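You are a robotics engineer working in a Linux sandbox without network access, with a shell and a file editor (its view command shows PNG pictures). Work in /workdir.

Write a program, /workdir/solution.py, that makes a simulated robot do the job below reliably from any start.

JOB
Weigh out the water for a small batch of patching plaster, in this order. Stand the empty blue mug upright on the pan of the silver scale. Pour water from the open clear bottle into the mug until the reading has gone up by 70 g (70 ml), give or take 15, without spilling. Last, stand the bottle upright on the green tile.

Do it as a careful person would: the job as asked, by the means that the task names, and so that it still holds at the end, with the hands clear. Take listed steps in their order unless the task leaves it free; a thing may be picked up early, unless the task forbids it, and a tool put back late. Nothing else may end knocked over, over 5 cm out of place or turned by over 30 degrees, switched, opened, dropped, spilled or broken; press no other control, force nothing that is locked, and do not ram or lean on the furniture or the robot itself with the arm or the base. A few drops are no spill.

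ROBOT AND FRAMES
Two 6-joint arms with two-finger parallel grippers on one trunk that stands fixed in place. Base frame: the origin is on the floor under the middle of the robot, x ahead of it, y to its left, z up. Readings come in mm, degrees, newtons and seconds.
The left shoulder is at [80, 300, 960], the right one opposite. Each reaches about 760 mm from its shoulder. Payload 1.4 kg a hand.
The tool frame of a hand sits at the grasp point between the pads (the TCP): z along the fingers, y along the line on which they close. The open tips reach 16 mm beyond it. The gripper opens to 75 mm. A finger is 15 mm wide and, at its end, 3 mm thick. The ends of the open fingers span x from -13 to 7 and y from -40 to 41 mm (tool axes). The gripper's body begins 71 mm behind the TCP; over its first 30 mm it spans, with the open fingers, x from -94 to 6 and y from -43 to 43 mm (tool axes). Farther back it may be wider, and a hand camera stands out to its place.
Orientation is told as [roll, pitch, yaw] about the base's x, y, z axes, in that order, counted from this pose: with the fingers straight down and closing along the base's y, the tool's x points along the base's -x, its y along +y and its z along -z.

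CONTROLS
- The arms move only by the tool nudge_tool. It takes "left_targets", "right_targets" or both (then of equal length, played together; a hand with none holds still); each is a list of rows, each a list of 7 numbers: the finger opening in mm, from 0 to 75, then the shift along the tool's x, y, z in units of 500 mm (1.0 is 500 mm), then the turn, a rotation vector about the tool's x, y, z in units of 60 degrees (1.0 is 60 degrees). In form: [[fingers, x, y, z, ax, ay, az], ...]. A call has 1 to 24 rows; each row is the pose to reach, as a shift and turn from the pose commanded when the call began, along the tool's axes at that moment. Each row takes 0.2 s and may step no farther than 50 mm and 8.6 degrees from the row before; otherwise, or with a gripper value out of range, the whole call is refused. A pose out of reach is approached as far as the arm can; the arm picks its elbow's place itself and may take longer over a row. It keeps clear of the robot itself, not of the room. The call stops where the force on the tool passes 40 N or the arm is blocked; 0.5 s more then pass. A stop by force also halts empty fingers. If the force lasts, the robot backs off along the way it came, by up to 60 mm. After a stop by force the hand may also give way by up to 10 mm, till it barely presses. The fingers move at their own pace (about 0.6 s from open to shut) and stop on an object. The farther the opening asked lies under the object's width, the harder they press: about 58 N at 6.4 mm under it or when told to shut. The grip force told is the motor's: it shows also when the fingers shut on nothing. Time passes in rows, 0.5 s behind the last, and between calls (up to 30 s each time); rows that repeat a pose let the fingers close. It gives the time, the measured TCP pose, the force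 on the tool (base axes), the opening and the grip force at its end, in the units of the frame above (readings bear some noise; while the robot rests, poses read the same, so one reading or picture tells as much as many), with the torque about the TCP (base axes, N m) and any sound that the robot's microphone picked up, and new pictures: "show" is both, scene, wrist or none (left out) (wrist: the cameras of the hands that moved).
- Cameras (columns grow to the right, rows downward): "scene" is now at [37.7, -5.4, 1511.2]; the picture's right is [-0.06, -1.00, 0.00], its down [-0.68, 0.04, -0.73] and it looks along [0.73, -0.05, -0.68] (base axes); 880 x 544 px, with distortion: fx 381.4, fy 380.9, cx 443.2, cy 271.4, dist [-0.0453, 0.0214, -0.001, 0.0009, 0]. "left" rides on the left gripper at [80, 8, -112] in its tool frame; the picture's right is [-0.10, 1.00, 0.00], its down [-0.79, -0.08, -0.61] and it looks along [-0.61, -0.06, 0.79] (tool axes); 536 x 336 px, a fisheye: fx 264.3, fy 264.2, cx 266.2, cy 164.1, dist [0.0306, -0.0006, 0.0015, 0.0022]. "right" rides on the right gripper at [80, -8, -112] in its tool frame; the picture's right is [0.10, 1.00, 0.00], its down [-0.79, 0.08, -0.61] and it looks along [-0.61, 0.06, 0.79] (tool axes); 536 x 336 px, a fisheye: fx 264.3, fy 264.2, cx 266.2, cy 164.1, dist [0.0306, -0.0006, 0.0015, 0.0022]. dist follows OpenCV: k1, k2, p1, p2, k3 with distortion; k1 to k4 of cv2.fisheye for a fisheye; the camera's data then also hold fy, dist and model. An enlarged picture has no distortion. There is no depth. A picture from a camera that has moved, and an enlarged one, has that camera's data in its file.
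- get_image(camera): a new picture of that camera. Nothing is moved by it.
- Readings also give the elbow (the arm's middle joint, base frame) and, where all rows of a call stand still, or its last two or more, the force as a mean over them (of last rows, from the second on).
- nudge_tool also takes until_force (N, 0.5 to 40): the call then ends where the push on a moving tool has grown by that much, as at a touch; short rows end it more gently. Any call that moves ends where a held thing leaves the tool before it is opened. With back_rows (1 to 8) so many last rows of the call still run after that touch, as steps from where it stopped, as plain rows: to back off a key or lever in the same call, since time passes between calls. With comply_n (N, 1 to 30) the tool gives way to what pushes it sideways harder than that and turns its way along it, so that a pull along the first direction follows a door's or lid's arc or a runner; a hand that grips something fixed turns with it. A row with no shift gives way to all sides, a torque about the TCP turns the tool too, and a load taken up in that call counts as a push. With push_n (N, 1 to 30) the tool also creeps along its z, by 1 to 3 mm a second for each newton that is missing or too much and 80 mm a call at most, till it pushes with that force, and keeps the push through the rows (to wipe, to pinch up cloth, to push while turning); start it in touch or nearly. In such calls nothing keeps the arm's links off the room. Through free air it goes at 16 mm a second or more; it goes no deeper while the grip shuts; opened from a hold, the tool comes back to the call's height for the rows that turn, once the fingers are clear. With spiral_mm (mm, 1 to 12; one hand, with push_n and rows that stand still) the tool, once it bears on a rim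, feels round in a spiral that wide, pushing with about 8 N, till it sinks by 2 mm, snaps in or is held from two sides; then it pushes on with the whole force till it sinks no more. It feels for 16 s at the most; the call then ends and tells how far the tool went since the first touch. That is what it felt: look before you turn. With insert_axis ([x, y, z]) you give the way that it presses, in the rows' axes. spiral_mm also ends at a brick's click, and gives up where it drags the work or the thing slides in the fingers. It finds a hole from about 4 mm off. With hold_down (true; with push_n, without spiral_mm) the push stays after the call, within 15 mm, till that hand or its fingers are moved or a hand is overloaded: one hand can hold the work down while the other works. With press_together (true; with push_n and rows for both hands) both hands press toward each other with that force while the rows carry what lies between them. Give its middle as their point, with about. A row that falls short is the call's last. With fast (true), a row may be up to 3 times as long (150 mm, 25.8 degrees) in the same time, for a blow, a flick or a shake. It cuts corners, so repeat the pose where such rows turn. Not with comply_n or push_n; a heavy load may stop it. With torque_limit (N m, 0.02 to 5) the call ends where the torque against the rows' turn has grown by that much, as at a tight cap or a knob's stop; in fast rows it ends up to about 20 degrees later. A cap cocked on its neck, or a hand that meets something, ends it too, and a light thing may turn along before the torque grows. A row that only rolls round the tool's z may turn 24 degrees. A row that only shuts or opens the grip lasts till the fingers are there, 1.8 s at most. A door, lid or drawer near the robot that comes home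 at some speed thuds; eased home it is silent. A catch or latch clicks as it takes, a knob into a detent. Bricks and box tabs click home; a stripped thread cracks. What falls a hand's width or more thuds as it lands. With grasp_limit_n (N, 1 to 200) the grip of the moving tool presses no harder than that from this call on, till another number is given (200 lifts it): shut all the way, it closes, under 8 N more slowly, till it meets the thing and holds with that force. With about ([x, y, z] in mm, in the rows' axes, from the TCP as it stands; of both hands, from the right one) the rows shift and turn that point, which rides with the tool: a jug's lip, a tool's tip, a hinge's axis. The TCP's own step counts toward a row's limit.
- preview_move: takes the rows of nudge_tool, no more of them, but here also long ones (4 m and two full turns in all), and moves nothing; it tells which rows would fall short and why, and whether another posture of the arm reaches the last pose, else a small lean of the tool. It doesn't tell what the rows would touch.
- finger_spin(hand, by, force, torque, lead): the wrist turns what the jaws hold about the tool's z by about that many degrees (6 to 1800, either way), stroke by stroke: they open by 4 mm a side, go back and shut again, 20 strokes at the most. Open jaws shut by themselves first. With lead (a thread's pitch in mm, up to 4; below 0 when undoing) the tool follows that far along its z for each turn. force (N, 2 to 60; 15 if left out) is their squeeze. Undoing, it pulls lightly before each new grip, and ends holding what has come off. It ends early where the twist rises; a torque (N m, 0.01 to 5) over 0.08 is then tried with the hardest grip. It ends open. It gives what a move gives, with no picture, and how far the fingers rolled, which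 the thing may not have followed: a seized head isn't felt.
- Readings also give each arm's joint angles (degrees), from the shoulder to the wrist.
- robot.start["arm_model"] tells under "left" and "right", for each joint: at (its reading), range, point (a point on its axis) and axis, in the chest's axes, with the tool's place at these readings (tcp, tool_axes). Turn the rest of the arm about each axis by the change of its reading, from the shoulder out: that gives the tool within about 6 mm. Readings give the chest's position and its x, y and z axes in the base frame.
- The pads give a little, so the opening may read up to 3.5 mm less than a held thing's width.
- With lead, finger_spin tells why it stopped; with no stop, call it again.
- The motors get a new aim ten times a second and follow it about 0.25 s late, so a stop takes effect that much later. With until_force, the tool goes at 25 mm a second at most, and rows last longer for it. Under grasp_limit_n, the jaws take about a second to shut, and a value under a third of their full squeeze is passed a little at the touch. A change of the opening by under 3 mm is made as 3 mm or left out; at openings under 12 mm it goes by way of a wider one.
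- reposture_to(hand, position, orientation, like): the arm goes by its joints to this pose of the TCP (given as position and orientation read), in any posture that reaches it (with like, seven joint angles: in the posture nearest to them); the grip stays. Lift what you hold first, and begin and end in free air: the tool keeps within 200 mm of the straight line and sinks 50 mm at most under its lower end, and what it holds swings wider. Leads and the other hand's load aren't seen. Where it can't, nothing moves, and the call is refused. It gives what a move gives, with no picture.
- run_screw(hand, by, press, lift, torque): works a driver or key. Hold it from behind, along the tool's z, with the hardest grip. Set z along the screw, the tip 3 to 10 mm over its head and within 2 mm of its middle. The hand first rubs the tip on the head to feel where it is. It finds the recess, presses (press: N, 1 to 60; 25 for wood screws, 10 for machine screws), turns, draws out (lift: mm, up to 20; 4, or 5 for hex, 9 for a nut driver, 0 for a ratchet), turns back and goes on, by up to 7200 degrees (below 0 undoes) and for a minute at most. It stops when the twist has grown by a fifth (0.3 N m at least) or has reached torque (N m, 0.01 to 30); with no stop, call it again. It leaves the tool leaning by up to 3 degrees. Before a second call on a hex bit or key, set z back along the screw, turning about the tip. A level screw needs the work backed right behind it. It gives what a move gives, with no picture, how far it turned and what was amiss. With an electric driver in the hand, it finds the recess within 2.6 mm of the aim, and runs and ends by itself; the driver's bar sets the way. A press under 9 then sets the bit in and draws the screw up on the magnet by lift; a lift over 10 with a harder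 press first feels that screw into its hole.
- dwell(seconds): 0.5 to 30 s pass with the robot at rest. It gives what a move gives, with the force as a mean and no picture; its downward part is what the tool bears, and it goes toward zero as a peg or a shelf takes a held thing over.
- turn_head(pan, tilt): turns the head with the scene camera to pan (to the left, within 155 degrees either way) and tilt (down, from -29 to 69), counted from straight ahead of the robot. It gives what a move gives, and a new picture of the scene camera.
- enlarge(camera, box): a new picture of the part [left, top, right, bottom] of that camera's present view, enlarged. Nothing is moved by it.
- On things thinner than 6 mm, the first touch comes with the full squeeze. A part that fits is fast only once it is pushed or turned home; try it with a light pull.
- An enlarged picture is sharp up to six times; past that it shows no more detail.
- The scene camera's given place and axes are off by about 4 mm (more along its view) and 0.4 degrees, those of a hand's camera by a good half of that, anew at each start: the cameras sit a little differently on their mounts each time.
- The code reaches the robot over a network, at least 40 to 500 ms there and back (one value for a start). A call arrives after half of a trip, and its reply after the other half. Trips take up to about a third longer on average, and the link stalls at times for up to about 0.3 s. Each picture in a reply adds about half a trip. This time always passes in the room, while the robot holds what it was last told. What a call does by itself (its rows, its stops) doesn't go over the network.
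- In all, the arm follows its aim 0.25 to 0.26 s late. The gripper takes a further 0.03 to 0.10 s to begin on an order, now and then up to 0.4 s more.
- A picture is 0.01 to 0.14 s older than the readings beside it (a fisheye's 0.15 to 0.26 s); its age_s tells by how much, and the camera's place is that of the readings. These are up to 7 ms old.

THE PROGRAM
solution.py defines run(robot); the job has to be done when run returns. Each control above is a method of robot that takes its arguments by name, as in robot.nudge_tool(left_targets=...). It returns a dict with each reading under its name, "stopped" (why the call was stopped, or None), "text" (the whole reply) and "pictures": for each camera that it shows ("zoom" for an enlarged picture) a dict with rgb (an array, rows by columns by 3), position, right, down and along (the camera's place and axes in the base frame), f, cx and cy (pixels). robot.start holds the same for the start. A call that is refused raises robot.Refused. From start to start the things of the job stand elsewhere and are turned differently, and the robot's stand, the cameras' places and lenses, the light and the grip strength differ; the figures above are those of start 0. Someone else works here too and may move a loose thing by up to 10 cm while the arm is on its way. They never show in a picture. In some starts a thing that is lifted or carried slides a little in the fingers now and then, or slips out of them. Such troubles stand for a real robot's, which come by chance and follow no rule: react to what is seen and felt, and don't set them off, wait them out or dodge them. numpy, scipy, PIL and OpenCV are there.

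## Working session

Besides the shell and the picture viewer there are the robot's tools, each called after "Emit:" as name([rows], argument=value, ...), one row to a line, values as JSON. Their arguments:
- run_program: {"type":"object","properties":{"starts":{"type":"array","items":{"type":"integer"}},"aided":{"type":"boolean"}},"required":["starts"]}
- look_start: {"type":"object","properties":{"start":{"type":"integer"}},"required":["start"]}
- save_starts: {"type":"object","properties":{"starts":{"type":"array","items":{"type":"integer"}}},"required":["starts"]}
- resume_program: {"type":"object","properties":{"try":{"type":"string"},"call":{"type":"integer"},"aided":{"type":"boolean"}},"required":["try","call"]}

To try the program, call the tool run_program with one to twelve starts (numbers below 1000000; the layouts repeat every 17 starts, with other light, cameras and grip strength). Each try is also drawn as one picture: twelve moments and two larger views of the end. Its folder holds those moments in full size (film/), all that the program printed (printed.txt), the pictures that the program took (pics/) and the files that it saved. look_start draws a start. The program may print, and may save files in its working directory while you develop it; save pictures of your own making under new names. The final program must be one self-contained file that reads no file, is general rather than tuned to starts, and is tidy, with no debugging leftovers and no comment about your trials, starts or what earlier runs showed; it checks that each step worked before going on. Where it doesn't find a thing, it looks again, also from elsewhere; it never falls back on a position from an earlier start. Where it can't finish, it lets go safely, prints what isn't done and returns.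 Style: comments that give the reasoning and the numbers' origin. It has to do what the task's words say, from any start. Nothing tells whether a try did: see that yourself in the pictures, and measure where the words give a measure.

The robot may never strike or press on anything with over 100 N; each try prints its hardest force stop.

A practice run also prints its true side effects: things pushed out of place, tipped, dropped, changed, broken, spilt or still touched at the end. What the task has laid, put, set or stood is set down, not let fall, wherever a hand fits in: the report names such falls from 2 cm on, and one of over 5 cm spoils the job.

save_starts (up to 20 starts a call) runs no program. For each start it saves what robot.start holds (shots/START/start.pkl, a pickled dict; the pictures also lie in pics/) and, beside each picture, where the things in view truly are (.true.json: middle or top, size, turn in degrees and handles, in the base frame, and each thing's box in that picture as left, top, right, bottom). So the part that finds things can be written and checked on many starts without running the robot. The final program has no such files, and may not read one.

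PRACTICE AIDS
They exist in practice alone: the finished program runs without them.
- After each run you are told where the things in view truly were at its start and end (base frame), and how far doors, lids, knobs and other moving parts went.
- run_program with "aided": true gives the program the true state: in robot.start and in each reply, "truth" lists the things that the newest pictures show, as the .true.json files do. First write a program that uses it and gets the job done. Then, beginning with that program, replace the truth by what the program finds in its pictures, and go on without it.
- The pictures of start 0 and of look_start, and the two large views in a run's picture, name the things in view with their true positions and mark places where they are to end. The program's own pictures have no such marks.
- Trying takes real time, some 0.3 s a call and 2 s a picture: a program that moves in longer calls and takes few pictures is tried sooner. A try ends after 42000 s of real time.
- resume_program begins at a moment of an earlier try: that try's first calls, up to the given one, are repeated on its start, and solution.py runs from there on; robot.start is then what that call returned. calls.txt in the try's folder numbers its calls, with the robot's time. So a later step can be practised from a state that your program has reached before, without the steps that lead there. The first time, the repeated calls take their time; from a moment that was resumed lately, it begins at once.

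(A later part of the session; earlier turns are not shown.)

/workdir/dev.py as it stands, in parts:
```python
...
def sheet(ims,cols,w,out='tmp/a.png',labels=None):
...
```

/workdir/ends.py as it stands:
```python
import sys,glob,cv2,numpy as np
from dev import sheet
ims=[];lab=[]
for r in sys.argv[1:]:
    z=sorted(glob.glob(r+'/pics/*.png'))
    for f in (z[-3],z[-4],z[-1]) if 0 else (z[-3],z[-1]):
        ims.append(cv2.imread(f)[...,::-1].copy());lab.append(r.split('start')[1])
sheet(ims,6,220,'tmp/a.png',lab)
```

View /workdir/tmp/a.png

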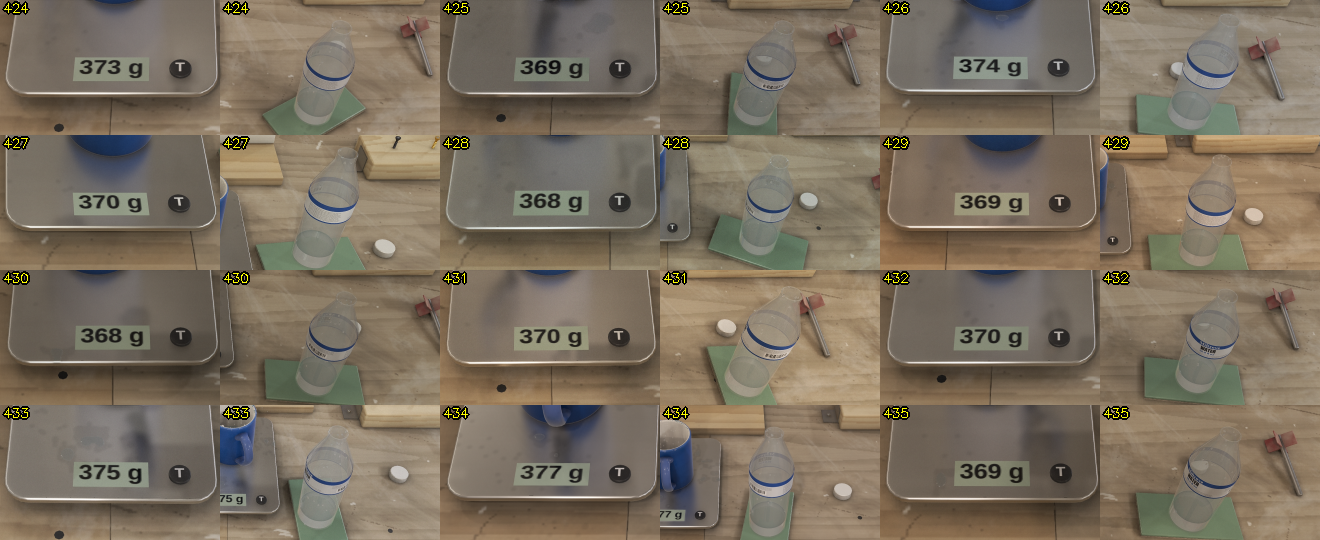

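View /workdir/runs/032_start427/film.png

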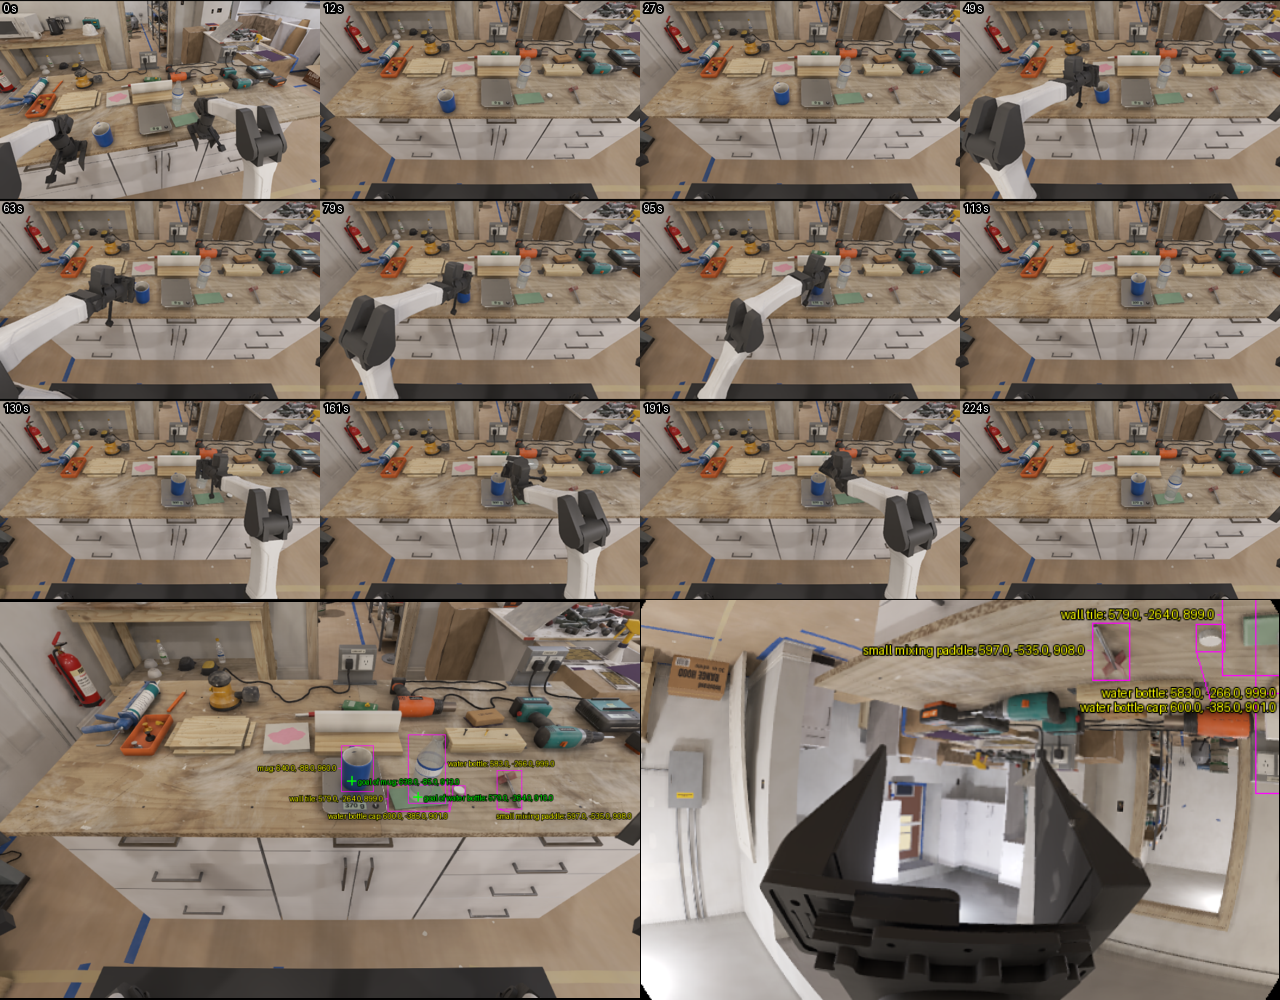

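Emit:
run_program(starts=[416,436,437,438,439,440,441,442,443,444,445,446])

```text
start 416: the program ran to its end; ended at 218 s after 240 calls; force stops 0; side effects: none; picture: runs/033_start416/film.png
truly, at the start (base frame, mm): mug middle [443.0, 170.0, 942.0], turned -141.0 degrees; tint scale pan top [544.0, 0.0, 913.0], turned -90.0 degrees; water bottle middle [576.0, -259.0, 991.0], turned 174.0 degrees; wall tile middle [418.0, -147.0, 899.0], turned -176.0 degrees; small mixing paddle middle [503.0, -450.0, 908.0], turned -90.0 degrees; water bottle cap middle [506.0, -300.0, 901.0], turned -90.0 degrees; tint scale middle [526.0, 0.0, 904.0], turned -90.0 degrees; tint scale tare button middle [440.0, -55.0, 914.0], slid to -0.0 (shut 0.0, open 2.0); filled drywall patch middle [700.0, 270.0, 901.0], turned -86.0 degrees; cordless drill direction switch middle [634.0, -627.0, 927.0], slid to 0.0 (shut 0.0, open 14.0); proud brass screw middle [670.0, -380.0, 948.0], slid to 0.0 (shut 0.0, open 21.0)
truly, at the end (base frame, mm): mug middle [526.0, -10.0, 960.0], turned -152.0 degrees; tint scale pan top [544.0, 0.0, 913.0], turned -90.0 degrees; water bottle middle [420.0, -146.0, 999.0], turned -173.0 degrees; wall tile middle [418.0, -147.0, 899.0], turned -176.0 degrees; small mixing paddle middle [503.0, -450.0, 908.0], turned -90.0 degrees; water bottle cap middle [506.0, -300.0, 901.0], turned -90.0 degrees; cordless drill direction switch middle [634.0, -627.0, 927.0], slid to 0.0 (shut 0.0, open 14.0)
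truly, parts that move: tint scale tare button slides from 0 (shut) to 2 (open) mm: -0 at the start, -0 to -0 on the way, -0 at the end; cordless drill direction switch slides from 0 (shut) to 14 (open) mm: 0 at the start, 0 to 0 on the way, 0 at the end; proud brass screw slides from 0 (shut) to 21 (open) mm: 0 at the start, 0 to 0 on the way, 0 at the end; middle worktop cabinet drawer slides from 0 (shut) to 439 (open) mm: 0 at the start, 0 to 0 on the way, 0 at the end; proud black screw slides from 0 (shut) to 21 (open) mm: 0 at the start, 0 to 0 on the way, 0 at the end; sunk screw slides from 0 (shut) to 21 (open) mm: 18.9 at the start, 18.9 to 18.9 on the way, 18.9 at the end; right worktop cabinet top drawer slides from 0 (shut) to 439 (open) mm: 0 at the start, 0 to 0 on the way, 0 at the end; heat gun switch slides from 0 (shut) to 14 (open) mm: 0 at the start, 0 to 0 on the way, 0 at the end
Done: 73 g of water, from 300 g to 373 g.

start 436: the program ran to its end; ended at 201 s after 227 calls; force stops 0; side effects: none; picture: runs/033_start436/film.png
truly, at the start (base frame, mm): mug middle [577.0, 213.0, 942.0], turned -21.0 degrees; tint scale pan top [667.0, 50.0, 913.0], turned -90.0 degrees; water bottle middle [718.0, -226.0, 991.0], turned 132.0 degrees; wall tile middle [513.0, -147.0, 899.0], turned 90.0 degrees; water bottle cap middle [629.0, -250.0, 901.0], turned -90.0 degrees; small mixing paddle middle [626.0, -400.0, 908.0], turned -90.0 degrees; tint scale tare button middle [563.0, -5.0, 914.0], slid to -0.0 (shut 0.0, open 2.0); tint scale middle [649.0, 50.0, 904.0], turned -90.0 degrees; right worktop cabinet top drawer middle [744.0, -520.0, 774.0], slid to 0.0 (shut 0.0, open 439.0); middle worktop cabinet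 drawer middle [744.0, 85.0, 774.0], slid to 0.0 (shut 0.0, open 439.0); proud brass screw middle [820.0, -330.0, 948.0], slid to 0.0 (shut 0.0, open 21.0); proud black screw middle [820.0, -260.0, 948.0], slid to 0.0 (shut 0.0, open 21.0)
truly, at the end (base frame, mm): mug middle [673.0, 34.0, 960.0], turned -33.0 degrees; tint scale pan top [667.0, 50.0, 913.0], turned -90.0 degrees; water bottle middle [511.0, -152.0, 999.0], turned 144.0 degrees; wall tile middle [513.0, -147.0, 899.0], turned 90.0 degrees; small mixing paddle middle [626.0, -400.0, 908.0], turned -90.0 degrees
truly, parts that move: tint scale tare button slides from 0 (shut) to 2 (open) mm: -0 at the start, -0 to -0 on the way, -0 at the end; right worktop cabinet top drawer slides from 0 (shut) to 439 (open) mm: 0 at the start, 0 to 0 on the way, 0 at the end; middle worktop cabinet drawer slides from 0 (shut) to 439 (open) mm: 0 at the start, 0 to 0 on the way, 0 at the end; proud brass screw slides from 0 (shut) to 21 (open) mm: 0 at the start, 0 to 0 on the way, 0 at the end; proud black screw slides from 0 (shut) to 21 (open) mm: 0 at the start, 0 to 0 on the way, 0 at the end; moisture meter switch slides from 0 (shut) to 14 (open) mm: 0 at the start, 0 to 0 on the way, 0 at the end; sunk screw slides from 0 (shut) to 21 (open) mm: 18.9 at the start, 18.9 to 18.9 on the way, 18.9 at the end; cordless drill direction switch slides from 0 (shut) to 14 (open) mm: 0 at the start, 0 to 0 on the way, 0 at the end
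Done: 70 g of water, from 300 g to 370 g.

start 437: the program ran to its end; ended at 243 s after 247 calls; force stops 0; side effects: none; picture: runs/033_start437/film.png
truly, at the start (base frame, mm): mug middle [491.0, 394.0, 942.0], turned 137.0 degrees; tint scale pan top [538.0, 102.0, 913.0], turned -90.0 degrees; water bottle middle [563.0, -40.0, 991.0], turned 162.0 degrees; wall tile middle [432.0, -169.0, 899.0], turned -90.0 degrees; small mixing paddle middle [497.0, -348.0, 908.0], turned -90.0 degrees; water bottle cap middle [500.0, -198.0, 901.0], turned -90.0 degrees; tint scale tare button middle [434.0, 47.0, 914.0], slid to -0.0 (shut 0.0, open 2.0); left worktop cabinet top drawer middle [643.0, 700.0, 773.0], slid to 0.0 (shut 0.0, open 439.0); right worktop cabinet top drawer middle [644.0, -520.0, 774.0], slid to 0.0 (shut 0.0, open 439.0); proud brass screw middle [720.0, -330.0, 948.0], slid to 0.0 (shut 0.0, open 21.0); proud black screw middle [720.0, -260.0, 948.0], slid to 0.0 (shut 0.0, open 21.0)
truly, at the end (base frame, mm): mug middle [542.0, 131.0, 960.0], turned 98.0 degrees; tint scale pan top [538.0, 102.0, 913.0], turned -90.0 degrees; water bottle middle [436.0, -168.0, 999.0], turned 154.0 degrees; wall tile middle [432.0, -169.0, 899.0], turned -90.0 degrees; small mixing paddle middle [497.0, -348.0, 908.0], turned -90.0 degrees; water bottle cap middle [500.0, -198.0, 901.0], turned -90.0 degrees
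truly, parts that move: tint scale tare button slides from 0 (shut) to 2 (open) mm: -0 at the start, -0 to -0 on the way, -0 at the end; left worktop cabinet top drawer slides from 0 (shut) to 439 (open) mm: 0 at the start, 0 to 0 on the way, 0 at the end; right worktop cabinet top drawer slides from 0 (shut) to 439 (open) mm: 0 at the start, 0 to 0 on the way, 0 at the end; proud brass screw slides from 0 (shut) to 21 (open) mm: 0 at the start, 0 to 0 on the way, 0 at the end; proud black screw slides from 0 (shut) to 21 (open) mm: 0 at the start, 0 to 0 on the way, 0 at the end; middle worktop cabinet drawer slides from 0 (shut) to 439 (open) mm: 0 at the start, 0 to 0 on the way, 0 at the end; moisture meter switch slides from 0 (shut) to 14 (open) mm: 0 at the start, 0 to 0 on the way, 0 at the end
Looking afresh, because the mug isn't where it was seen.
Done: 68 g of water, from 300 g to 368 g.

start 438: the program ran to its end; ended at 218 s after 235 calls; force stops 0; side effects: none; picture: runs/033_start438/film.png
truly, at the start (base frame, mm): mug middle [567.0, 166.0, 942.0], turned 100.0 degrees; tint scale pan top [590.0, 0.0, 913.0], turned -90.0 degrees; water bottle middle [604.0, -210.0, 991.0], turned -14.0 degrees; wall tile middle [458.0, -199.0, 899.0], turned -19.0 degrees; water bottle cap middle [552.0, -300.0, 901.0], turned -90.0 degrees; small mixing paddle middle [549.0, -450.0, 908.0], turned -90.0 degrees; tint scale tare button middle [486.0, -55.0, 914.0], slid to -0.0 (shut 0.0, open 2.0); tint scale middle [572.0, 0.0, 904.0], turned -90.0 degrees; proud black screw middle [720.0, -310.0, 948.0], slid to 0.0 (shut 0.0, open 21.0); proud brass screw middle [720.0, -380.0, 948.0], slid to 0.0 (shut 0.0, open 21.0);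 sunk screw middle [720.0, -450.0, 929.0], slid to 18.9 (shut 0.0, open 21.0); middle worktop cabinet drawer middle [644.0, 35.0, 774.0], slid to 0.0 (shut 0.0, open 439.0); filled drywall patch middle [750.0, 270.0, 901.0], turned -86.0 degrees; right worktop cabinet top drawer middle [644.0, -570.0, 774.0], slid to 0.0 (shut 0.0, open 439.0)
truly, at the end (base frame, mm): mug middle [589.0, 22.0, 960.0], turned 88.0 degrees; tint scale pan top [590.0, 0.0, 913.0], turned -90.0 degrees; water bottle middle [459.0, -200.0, 999.0], turned -7.0 degrees; wall tile middle [458.0, -199.0, 899.0], turned -20.0 degrees; small mixing paddle middle [549.0, -450.0, 908.0], turned -90.0 degrees; water bottle cap middle [552.0, -300.0, 901.0], turned -90.0 degrees
truly, parts that move: tint scale tare button slides from 0 (shut) to 2 (open) mm: -0 at the start, -0 to -0 on the way, -0 at the end; proud black screw slides from 0 (shut) to 21 (open) mm: 0 at the start, 0 to 0 on the way, 0 at the end; proud brass screw slides from 0 (shut) to 21 (open) mm: 0 at the start, 0 to 0 on the way, 0 at the end; sunk screw slides from 0 (shut) to 21 (open) mm: 18.9 at the start, 18.9 to 18.9 on the way, 18.9 at the end; middle worktop cabinet drawer slides from 0 (shut) to 439 (open) mm: 0 at the start, 0 to 0 on the way, 0 at the end; right worktop cabinet top drawer slides from 0 (shut) to 439 (open) mm: 0 at the start, 0 to 0 on the way, 0 at the end; heat gun switch slides from 0 (shut) to 14 (open) mm: 0 at the start, 0 to 0 on the way, 0 at the end
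Done: 69 g of water, from 300 g to 369 g.

start 439: the program ran to its end; ended at 206 s after 254 calls; force stops 0; side effects: none; picture: runs/033_start439/film.png
truly, at the start (base frame, mm): mug middle [476.0, 274.0, 942.0], turned -104.0 degrees; tint scale pan top [488.0, 6.0, 913.0], turned -90.0 degrees; water bottle middle [496.0, -135.0, 991.0], turned -99.0 degrees; wall tile middle [348.0, -215.0, 899.0], turned 102.0 degrees; small mixing paddle middle [447.0, -444.0, 908.0], turned -90.0 degrees; water bottle cap middle [450.0, -294.0, 901.0], turned -90.0 degrees; tint scale middle [470.0, 6.0, 904.0], turned -90.0 degrees; tint scale tare button middle [384.0, -49.0, 914.0], slid to -0.0 (shut 0.0, open 2.0); filled drywall patch middle [700.0, 320.0, 901.0], turned -86.0 degrees; cordless drill direction switch middle [634.0, -577.0, 927.0], slid to 0.0 (shut 0.0, open 14.0); middle worktop cabinet drawer middle [594.0, 85.0, 774.0], slid to 0.0 (shut 0.0, open 439.0); right worktop cabinet top drawer middle [594.0, -520.0, 774.0], slid to 0.0 (shut 0.0, open 439.0); sunk screw middle [670.0, -400.0, 929.0], slid to 18.9 (shut 0.0, open 21.0)
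truly, at the end (base frame, mm): mug middle [483.0, -4.0, 960.0], turned -122.0 degrees; tint scale pan top [488.0, 6.0, 913.0], turned -90.0 degrees; water bottle middle [353.0, -213.0, 999.0], turned -95.0 degrees; wall tile middle [348.0, -215.0, 899.0], turned 102.0 degrees; small mixing paddle middle [447.0, -444.0, 908.0], turned -90.0 degrees; water bottle cap middle [450.0, -294.0, 901.0], turned -90.0 degrees; cordless drill direction switch middle [634.0, -577.0, 927.0], slid to 0.0 (shut 0.0, open 14.0)
truly, parts that move: tint scale tare button slides from 0 (shut) to 2 (open) mm: -0 at the start, -0 to -0 on the way, -0 at the end; cordless drill direction switch slides from 0 (shut) to 14 (open) mm: 0 at the start, 0 to 0 on the way, 0 at the end; middle worktop cabinet drawer slides from 0 (shut) to 439 (open) mm: 0 at the start, 0 to 0 on the way, 0 at the end; right worktop cabinet top drawer slides from 0 (shut) to 439 (open) mm: 0 at the start, 0 to 0 on the way, 0 at the end; sunk screw slides from 0 (shut) to 21 (open) mm: 18.9 at the start, 18.9 to 18.9 on the way, 18.9 at the end; proud black screw slides from 0 (shut) to 21 (open) mm: 0 at the start, 0 to 0 on the way, 0 at the end; moisture meter switch slides from 0 (shut) to 14 (open) mm: 0 at the start, 0 to 0 on the way, 0 at the end; proud brass screw slides from 0 (shut) to 21 (open) mm: 0 at the start, 0 to 0 on the way, 0 at the end
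Looking afresh, because the mug isn't where it was seen.
Done: 71 g of water, from 300 g to 371 g.

start 440: the program ran to its end; ended at 294 s after 276 calls; force stops 0; side effects: none; picture: runs/033_start440/film.png
truly, at the start (base frame, mm): mug middle [543.0, 261.0, 942.0], turned 58.0 degrees; tint scale pan top [667.0, 50.0, 913.0], turned -90.0 degrees; water bottle middle [711.0, -116.0, 991.0], turned -90.0 degrees; wall tile middle [551.0, -195.0, 899.0], turned 87.0 degrees; water bottle cap middle [629.0, -250.0, 901.0], turned -90.0 degrees; small mixing paddle middle [626.0, -400.0, 908.0], turned -90.0 degrees; tint scale tare button middle [563.0, -5.0, 914.0], slid to -0.0 (shut 0.0, open 2.0); tint scale middle [649.0, 50.0, 904.0], turned -90.0 degrees; right worktop cabinet top drawer middle [744.0, -520.0, 774.0], slid to 0.0 (shut 0.0, open 439.0); proud brass screw middle [820.0, -330.0, 948.0], slid to 0.0 (shut 0.0, open 21.0); proud black screw middle [820.0, -260.0, 948.0], slid to 0.0 (shut 0.0, open 21.0)
truly, at the end (base frame, mm): mug middle [664.0, 67.0, 960.0], turned 44.0 degrees; tint scale pan top [667.0, 50.0, 913.0], turned -90.0 degrees; water bottle middle [551.0, -194.0, 999.0], turned -100.0 degrees; wall tile middle [551.0, -195.0, 899.0], turned 87.0 degrees; small mixing paddle middle [626.0, -400.0, 908.0], turned -90.0 degrees
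truly, parts that move: tint scale tare button slides from 0 (shut) to 2 (open) mm: -0 at the start, -0 to -0 on the way, -0 at the end; right worktop cabinet top drawer slides from 0 (shut) to 439 (open) mm: 0 at the start, 0 to 0 on the way, 0 at the end; proud brass screw slides from 0 (shut) to 21 (open) mm: 0 at the start, 0 to 0 on the way, 0 at the end; proud black screw slides from 0 (shut) to 21 (open) mm: 0 at the start, 0 to 0 on the way, 0 at the end; middle worktop cabinet drawer slides from 0 (shut) to 439 (open) mm: 0 at the start, 0 to 0 on the way, 0 at the end; moisture meter switch slides from 0 (shut) to 14 (open) mm: 0 at the start, 0 to 0 on the way, 0 at the end
Looking afresh, because the bottle has slid in the fingers.
Done: 66 g of water, from 300 g to 366 g.

start 441: the program ran to its end; ended at 178 s after 232 calls; force stops 0; side effects: none; picture: runs/033_start441/film.png
truly, at the start (base frame, mm): mug middle [524.0, 227.0, 942.0], turned 90.0 degrees; tint scale pan top [593.0, 50.0, 913.0], turned -90.0 degrees; water bottle middle [572.0, -116.0, 991.0], turned 3.0 degrees; wall tile middle [420.0, -186.0, 899.0], turned 121.0 degrees; water bottle cap middle [555.0, -250.0, 901.0], turned -90.0 degrees; small mixing paddle middle [552.0, -400.0, 908.0], turned -90.0 degrees; tint scale tare button middle [489.0, -5.0, 914.0], slid to -0.0 (shut 0.0, open 2.0); tint scale middle [575.0, 50.0, 904.0], turned -90.0 degrees; middle worktop cabinet drawer middle [644.0, 85.0, 774.0], slid to 0.0 (shut 0.0, open 439.0); right worktop cabinet top drawer middle [644.0, -520.0, 774.0], slid to 0.0 (shut 0.0, open 439.0); filled drywall patch middle [750.0, 320.0, 901.0], turned -86.0 degrees
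truly, at the end (base frame, mm): mug middle [596.0, 68.0, 960.0], turned 78.0 degrees; tint scale pan top [593.0, 50.0, 913.0], turned -90.0 degrees; water bottle middle [418.0, -185.0, 999.0], turned 2.0 degrees; wall tile middle [420.0, -186.0, 899.0], turned 121.0 degrees; small mixing paddle middle [552.0, -400.0, 908.0], turned -90.0 degrees; water bottle cap middle [555.0, -250.0, 901.0], turned -90.0 degrees; cordless drill direction switch middle [684.0, -577.0, 927.0], slid to 0.0 (shut 0.0, open 14.0)
truly, parts that move: tint scale tare button slides from 0 (shut) to 2 (open) mm: -0 at the start, -0 to -0 on the way, -0 at the end; middle worktop cabinet drawer slides from 0 (shut) to 439 (open) mm: 0 at the start, 0 to 0 on the way, 0 at the end; right worktop cabinet top drawer slides from 0 (shut) to 439 (open) mm: 0 at the start, 0 to 0 on the way, 0 at the end; cordless drill direction switch slides from 0 (shut) to 14 (open) mm: 0 at the start, 0 to 0 on the way, 0 at the end; proud black screw slides from 0 (shut) to 21 (open) mm: 0 at the start, 0 to 0 on the way, 0 at the end; proud brass screw slides from 0 (shut) to 21 (open) mm: 0 at the start, 0 to 0 on the way, 0 at the end
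Done: 69 g of water, from 300 g to 369 g.

start 442: the program ran to its end; ended at 262 s after 227 calls; force stops 0; side effects: none; picture: runs/033_start442/film.png
truly, at the start (base frame, mm): mug middle [505.0, 241.0, 942.0], turned -175.0 degrees; tint scale pan top [584.0, 50.0, 913.0], turned -90.0 degrees; water bottle middle [569.0, -119.0, 991.0], turned 155.0 degrees; wall tile middle [429.0, -209.0, 899.0], turned -12.0 degrees; water bottle cap middle [546.0, -250.0, 901.0], turned -90.0 degrees; small mixing paddle middle [543.0, -400.0, 908.0], turned -90.0 degrees; tint scale tare button middle [480.0, -5.0, 914.0], slid to -0.0 (shut 0.0, open 2.0); tint scale middle [566.0, 50.0, 904.0], turned -90.0 degrees; right worktop cabinet top drawer middle [644.0, -520.0, 774.0], slid to 0.0 (shut 0.0, open 439.0); proud brass screw middle [720.0, -330.0, 948.0], slid to 0.0 (shut 0.0, open 21.0); proud black screw middle [720.0, -260.0, 948.0], slid to 0.0 (shut 0.0, open 21.0); middle worktop cabinet drawer middle [644.0, 85.0, 774.0], slid to 0.0 (shut 0.0, open 439.0); filled drywall patch middle [750.0, 320.0, 901.0], turned -86.0 degrees
truly, at the end (base frame, mm): mug middle [573.0, 51.0, 960.0], turned 159.0 degrees; tint scale pan top [584.0, 50.0, 913.0], turned -90.0 degrees; water bottle middle [435.0, -205.0, 999.0], turned 148.0 degrees; wall tile middle [429.0, -209.0, 899.0], turned -12.0 degrees; small mixing paddle middle [543.0, -400.0, 908.0], turned -90.0 degrees; water bottle cap middle [546.0, -250.0, 901.0], turned -90.0 degrees
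truly, parts that move: tint scale tare button slides from 0 (shut) to 2 (open) mm: -0 at the start, -0 to -0 on the way, -0 at the end; right worktop cabinet top drawer slides from 0 (shut) to 439 (open) mm: 0 at the start, 0 to 0 on the way, 0 at the end; proud brass screw slides from 0 (shut) to 21 (open) mm: 0 at the start, 0 to 0 on the way, 0 at the end; proud black screw slides from 0 (shut) to 21 (open) mm: 0 at the start, 0 to 0 on the way, 0 at the end; middle worktop cabinet drawer slides from 0 (shut) to 439 (open) mm: 0 at the start, 0 to 0 on the way, 0 at the end; left worktop cabinet top drawer slides from 0 (shut) to 439 (open) mm: 0 at the start, 0 to 0 on the way, 0 at the end
Looking afresh, because the mug isn't where it was seen.
Done: 67 g of water, from 300 g to 367 g.

start 443: the program ran to its end; ended at 254 s after 300 calls; force stops 0; side effects: none; picture: runs/033_start443/film.png
truly, at the start (base frame, mm): mug middle [540.0, 207.0, 942.0], turned 155.0 degrees; tint scale pan top [638.0, 0.0, 913.0], turned -90.0 degrees; water bottle middle [675.0, -290.0, 991.0], turned 28.0 degrees; wall tile middle [499.0, -287.0, 899.0], turned -98.0 degrees; water bottle cap middle [600.0, -300.0, 901.0], turned -90.0 degrees; small mixing paddle middle [597.0, -450.0, 908.0], turned -90.0 degrees; tint scale tare button middle [534.0, -55.0, 914.0], slid to -0.0 (shut 0.0, open 2.0); tint scale middle [620.0, 0.0, 904.0], turned -90.0 degrees; proud black screw middle [820.0, -360.0, 948.0], slid to 0.0 (shut 0.0, open 21.0); proud brass screw middle [820.0, -430.0, 948.0], slid to 0.0 (shut 0.0, open 21.0)
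truly, at the end (base frame, mm): mug middle [609.0, 7.0, 960.0], turned 156.0 degrees; tint scale pan top [638.0, 0.0, 913.0], turned -90.0 degrees; water bottle middle [505.0, -287.0, 999.0], turned 28.0 degrees; wall tile middle [499.0, -287.0, 899.0], turned -98.0 degrees; small mixing paddle middle [597.0, -450.0, 908.0], turned -90.0 degrees
truly, parts that move: tint scale tare button slides from 0 (shut) to 2 (open) mm: -0 at the start, -0 to -0 on the way, -0 at the end; proud black screw slides from 0 (shut) to 21 (open) mm: 0 at the start, 0 to 0 on the way, 0 at the end; proud brass screw slides from 0 (shut) to 21 (open) mm: 0 at the start, 0 to 0 on the way, 0 at the end; middle worktop cabinet drawer slides from 0 (shut) to 439 (open) mm: 0 at the start, 0 to 0 on the way, 0 at the end; moisture meter switch slides from 0 (shut) to 14 (open) mm: 0 at the start, 0 to 0 on the way, 0 at the end; sunk screw slides from 0 (shut) to 21 (open) mm: 18.9 at the start, 18.9 to 18.9 on the way, 18.9 at the end; right worktop cabinet top drawer slides from 0 (shut) to 439 (open) mm: 0 at the start, 0 to 0 on the way, 0 at the end; cordless drill direction switch slides from 0 (shut) to 14 (open) mm: 0 at the start, 0 to 0 on the way, 0 at the end
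Done: 68 g of water, from 300 g to 368 g.

start 444: the program ran to its end; ended at 200 s after 230 calls; force stops 0; side effects: none; picture: runs/033_start444/film.png
truly, at the start (base frame, mm): mug middle [533.0, 178.0, 942.0], turned 24.0 degrees; tint scale pan top [638.0, -85.0, 913.0], turned -90.0 degrees; water bottle middle [688.0, -240.0, 991.0], turned 3.0 degrees; wall tile middle [579.0, -264.0, 899.0], turned -83.0 degrees; tint scale tare button middle [534.0, -140.0, 914.0], slid to -0.0 (shut 0.0, open 2.0); tint scale middle [620.0, -85.0, 904.0], turned -90.0 degrees; small mixing paddle middle [597.0, -535.0, 908.0], turned -90.0 degrees; middle worktop cabinet drawer middle [744.0, -115.0, 774.0], slid to 0.0 (shut 0.0, open 439.0); left worktop cabinet top drawer middle [743.0, 500.0, 773.0], slid to 0.0 (shut 0.0, open 439.0)
truly, at the end (base frame, mm): mug middle [652.0, -87.0, 960.0], turned 9.0 degrees; tint scale pan top [638.0, -85.0, 913.0], turned -90.0 degrees; water bottle middle [583.0, -264.0, 999.0], turned 1.0 degrees; wall tile middle [579.0, -264.0, 899.0], turned -83.0 degrees; small mixing paddle middle [597.0, -535.0, 908.0], turned -90.0 degrees; water bottle cap middle [600.0, -385.0, 901.0], turned -90.0 degrees
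truly, parts that move: tint scale tare button slides from 0 (shut) to 2 (open) mm: -0 at the start, -0 to -0 on the way, -0 at the end; middle worktop cabinet drawer slides from 0 (shut) to 439 (open) mm: 0 at the start, 0 to 0 on the way, 0 at the end; left worktop cabinet top drawer slides from 0 (shut) to 439 (open) mm: 0 at the start, 0 to 0 on the way, 0 at the end; moisture meter switch slides from 0 (shut) to 14 (open) mm: 0 at the start, 0 to 0 on the way, 0 at the end; proud black screw slides from 0 (shut) to 21 (open) mm: 0 at the start, 0 to 0 on the way, 0 at the end; proud brass screw slides from 0 (shut) to 21 (open) mm: 0 at the start, 0 to 0 on the way, 0 at the end
Looking afresh, because the mug isn't where it was seen.
Done: 74 g of water, from 300 g to 374 g.

start 445: the program ran to its end; ended at 271 s after 236 calls; force stops 0; side effects: none; picture: runs/033_start445/film.png
truly, at the start (base frame, mm): mug middle [403.0, 272.0, 942.0], turned 115.0 degrees; tint scale pan top [538.0, 47.0, 913.0], turned -90.0 degrees; water bottle middle [529.0, -112.0, 991.0], turned 70.0 degrees; wall tile middle [408.0, -150.0, 899.0], turned 68.0 degrees; water bottle cap middle [500.0, -253.0, 901.0], turned -90.0 degrees; small mixing paddle middle [497.0, -403.0, 908.0], turned -90.0 degrees; tint scale tare button middle [434.0, -8.0, 914.0], slid to -0.0 (shut 0.0, open 2.0); tint scale middle [520.0, 47.0, 904.0], turned -90.0 degrees; proud black screw middle [720.0, -310.0, 948.0], slid to 0.0 (shut 0.0, open 21.0); proud brass screw middle [720.0, -380.0, 948.0], slid to 0.0 (shut 0.0, open 21.0); sunk screw middle [720.0, -450.0, 929.0], slid to 18.9 (shut 0.0, open 21.0); right worktop cabinet top drawer middle [644.0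, -570.0, 774.0], slid to 0.0 (shut 0.0, open 439.0)
truly, at the end (base frame, mm): mug middle [537.0, 61.0, 960.0], turned 90.0 degrees; tint scale pan top [538.0, 47.0, 913.0], turned -90.0 degrees; water bottle middle [409.0, -150.0, 999.0], turned 71.0 degrees; wall tile middle [408.0, -150.0, 899.0], turned 68.0 degrees; small mixing paddle middle [497.0, -403.0, 908.0], turned -90.0 degrees; water bottle cap middle [500.0, -253.0, 901.0], turned -90.0 degrees
truly, parts that move: tint scale tare button slides from 0 (shut) to 2 (open) mm: -0 at the start, -0 to -0 on the way, -0 at the end; proud black screw slides from 0 (shut) to 21 (open) mm: 0 at the start, 0 to 0 on the way, 0 at the end; proud brass screw slides from 0 (shut) to 21 (open) mm: 0 at the start, 0 to 0 on the way, 0 at the end; sunk screw slides from 0 (shut) to 21 (open) mm: 18.9 at the start, 18.9 to 18.9 on the way, 18.9 at the end; right worktop cabinet top drawer slides from 0 (shut) to 439 (open) mm: 0 at the start, 0 to 0 on the way, 0 at the end; middle worktop cabinet drawer slides from 0 (shut) to 439 (open) mm: 0 at the start, 0 to 0 on the way, 0 at the end; moisture meter switch slides from 0 (shut) to 14 (open) mm: 0 at the start, 0 to 0 on the way, 0 at the end
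Looking afresh, because the mug isn't where it was seen.
Done: 70 g of water, from 300 g to 370 g.

start 446: the program ran to its end; ended at 233 s after 268 calls; force stops 0; side effects: none; picture: runs/033_start446/film.png
truly, at the start (base frame, mm): mug middle [556.0, 229.0, 942.0], turned 87.0 degrees; tint scale pan top [638.0, 14.0, 913.0], turned -90.0 degrees; water bottle middle [699.0, -151.0, 991.0], turned 20.0 degrees; wall tile middle [520.0, -176.0, 899.0], turned -90.0 degrees; water bottle cap middle [600.0, -286.0, 901.0], turned -90.0 degrees; small mixing paddle middle [597.0, -436.0, 908.0], turned -90.0 degrees; tint scale tare button middle [534.0, -41.0, 914.0], slid to -0.0 (shut 0.0, open 2.0); tint scale middle [620.0, 14.0, 904.0], turned -90.0 degrees; right worktop cabinet top drawer middle [744.0, -520.0, 774.0], slid to 0.0 (shut 0.0, open 439.0); middle worktop cabinet drawer middle [744.0, 85.0, 774.0], slid to 0.0 (shut 0.0, open 439.0); proud brass screw middle [820.0, -330.0, 948.0], slid to 0.0 (shut 0.0, open 21.0); proud black screw middle [820.0, -260.0, 948.0], slid to 0.0 (shut 0.0, open 21.0)
truly, at the end (base frame, mm): mug middle [630.0, 29.0, 960.0], turned 45.0 degrees; tint scale pan top [638.0, 14.0, 913.0], turned -90.0 degrees; water bottle middle [522.0, -174.0, 999.0], turned 24.0 degrees; wall tile middle [520.0, -176.0, 899.0], turned -90.0 degrees; small mixing paddle middle [597.0, -436.0, 908.0], turned -90.0 degrees
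truly, parts that move: tint scale tare button slides from 0 (shut) to 2 (open) mm: -0 at the start, -0 to -0 on the way, -0 at the end; right worktop cabinet top drawer slides from 0 (shut) to 439 (open) mm: 0 at the start, 0 to 0 on the way, 0 at the end; middle worktop cabinet drawer slides from 0 (shut) to 439 (open) mm: 0 at the start, 0 to 0 on the way, 0 at the end; proud brass screw slides from 0 (shut) to 21 (open) mm: 0 at the start, 0 to 0 on the way, 0 at the end; proud black screw slides from 0 (shut) to 21 (open) mm: 0 at the start, 0 to 0 on the way, 0 at the end; moisture meter switch slides from 0 (shut) to 14 (open) mm: 0 at the start, 0 to 0 on the way, 0 at the end
Looking afresh, because the left arm stopped: stopped in row 5 (left hand): the held thing left the tool; the commanded pose is now the measured one.
Done: 69 g of water, from 300 g to 369 g.
```

```bash
cd /workdir; rm -f tmp/a.png; python ends.py runs/033_*; cmp solution.py tmp/final_v3.py && cmp solution.py runs/033_start446/solution.py && echo same; cat runs/03[23]_*/printed.txt | cut -c1-60 | grep -v '^Done' | sort | uniq -c; python - <<'E'
import glob,cv2,numpy as np
ims=[]
for s in (443,446,440):
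    fs=sorted(glob.glob(f'/workdir/runs/033_start{s}/film/*.png'))
    row=[]
    for f in fs:
        im=cv2.imread(f);h,w=im.shape[:2];c=cv2.resize(im[int(.22*h):int(.62*h),int(.3*w):int(.75*w)],(230,126))
        cv2.putText(c,f'{s} '+f.split('_')[-1][:-4],(2,11),0,.4,(0,255,255),1);row.append(c)
    ims+= [np.hstack(row[:6]),np.hstack(row[6:12])]
cv2.imwrite('/workdir/tmp/b.png',np.vstack(ims))
E
```

```text
same
      1 Looking afresh, because the bottle has slid in the fingers.
      2 Looking afresh, because the left arm stopped: stopped in row
      9 Looking afresh, because the mug isn't where it was seen.
```

View /workdir/tmp/a.png

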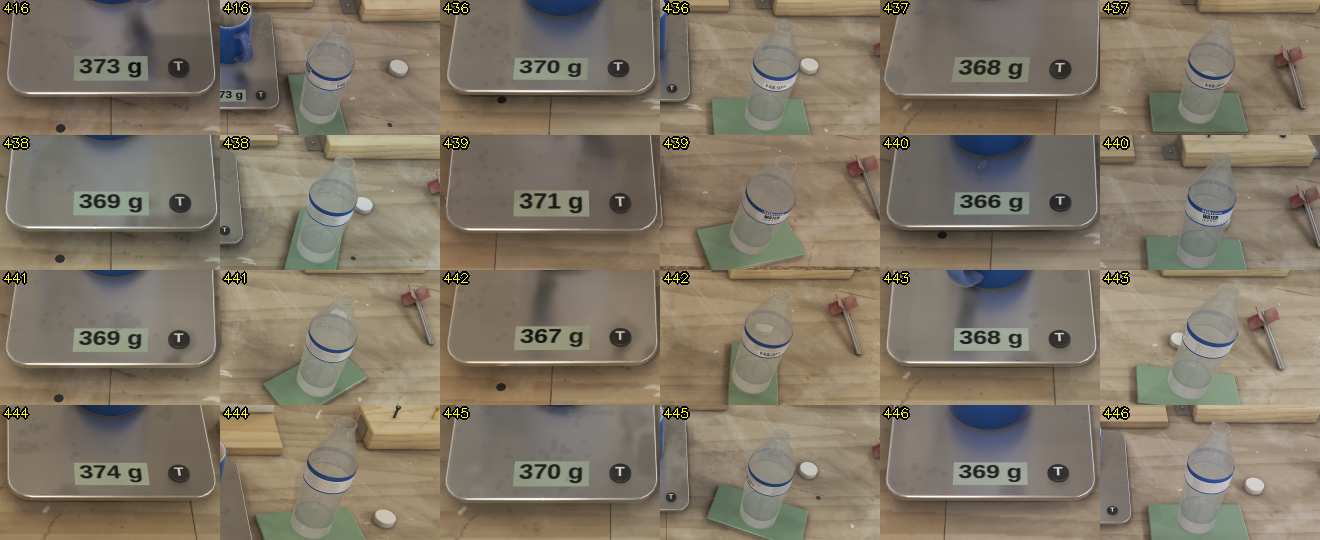

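View /workdir/tmp/b.png

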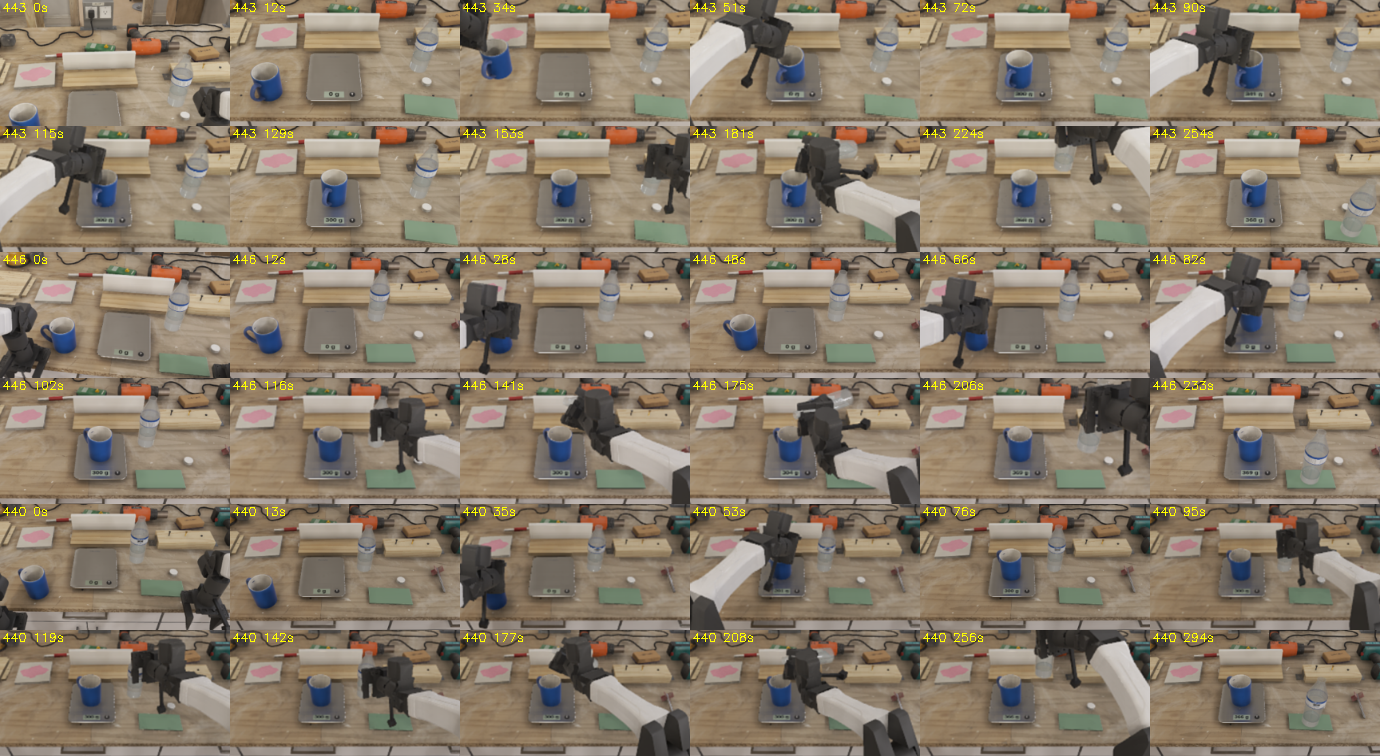

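```bash
cd /workdir && awk '{print}' runs/033_start443/calls.txt | sed -n '50,66p' | cut -c1-110; ls runs/033_start443/pics/*.png | sed -n '12,26p' | xargs -n1 basename | tr '\n' ' '; python - <<'E'
import glob,cv2
from dev import sheet
fs=sorted(glob.glob('runs/033_start443/pics/*.png'))[14:26]
sheet([cv2.imread(f)[...,::-1].copy() for f in fs],6,220,'tmp/a.png',[f.split('/')[-1][:-4] for f in fs])
E
```

```text
50 52.2 s nudge_tool
51 53.0 s nudge_tool
52 53.9 s nudge_tool
53 54.0 s enlarge
54 54.2 s enlarge
55 55.3 s nudge_tool
56 56.3 s nudge_tool
57 57.3 s nudge_tool
58 58.5 s nudge_tool
59 59.6 s nudge_tool
60 60.6 s nudge_tool
61 61.6 s nudge_tool
62 62.8 s nudge_tool
63 64.7 s nudge_tool
64 66.5 s nudge_tool
65 71.9 s nudge_tool
66 73.0 s nudge_tool
020_zoom.png 023_zoom.png 028_zoom.png 029_zoom.png 030_zoom.png 034_zoom.png 036_zoom.png 037_zoom.png 042_zoom.png 044_zoom.png 045_zoom.png 048_zoom.png 050_zoom.png 051_zoom.png 052_zoom.png 
```

View /workdir/tmp/a.png

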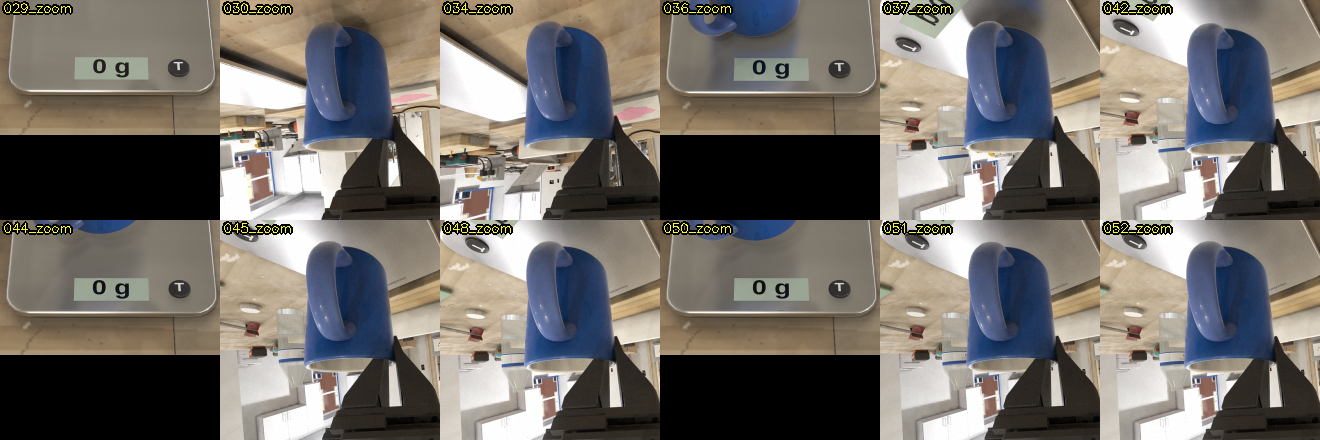

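```bash
cd /workdir && python - <<'E'
import glob,cv2
from dev import sheet
fs=sorted(glob.glob('runs/033_start443/pics/*.png'))[26:32]
sheet([cv2.imread(f)[...,::-1].copy() for f in fs],6,220,'tmp/a.png',[f.split('/')[-1][:-4] for f in fs])
E
```

```text
(no output)
```

View /workdir/tmp/a.png

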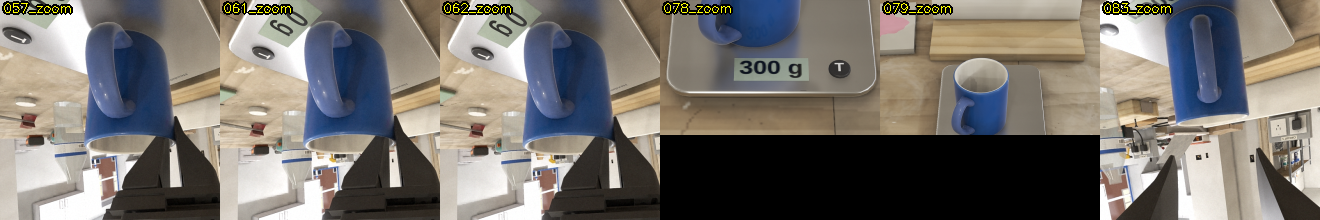

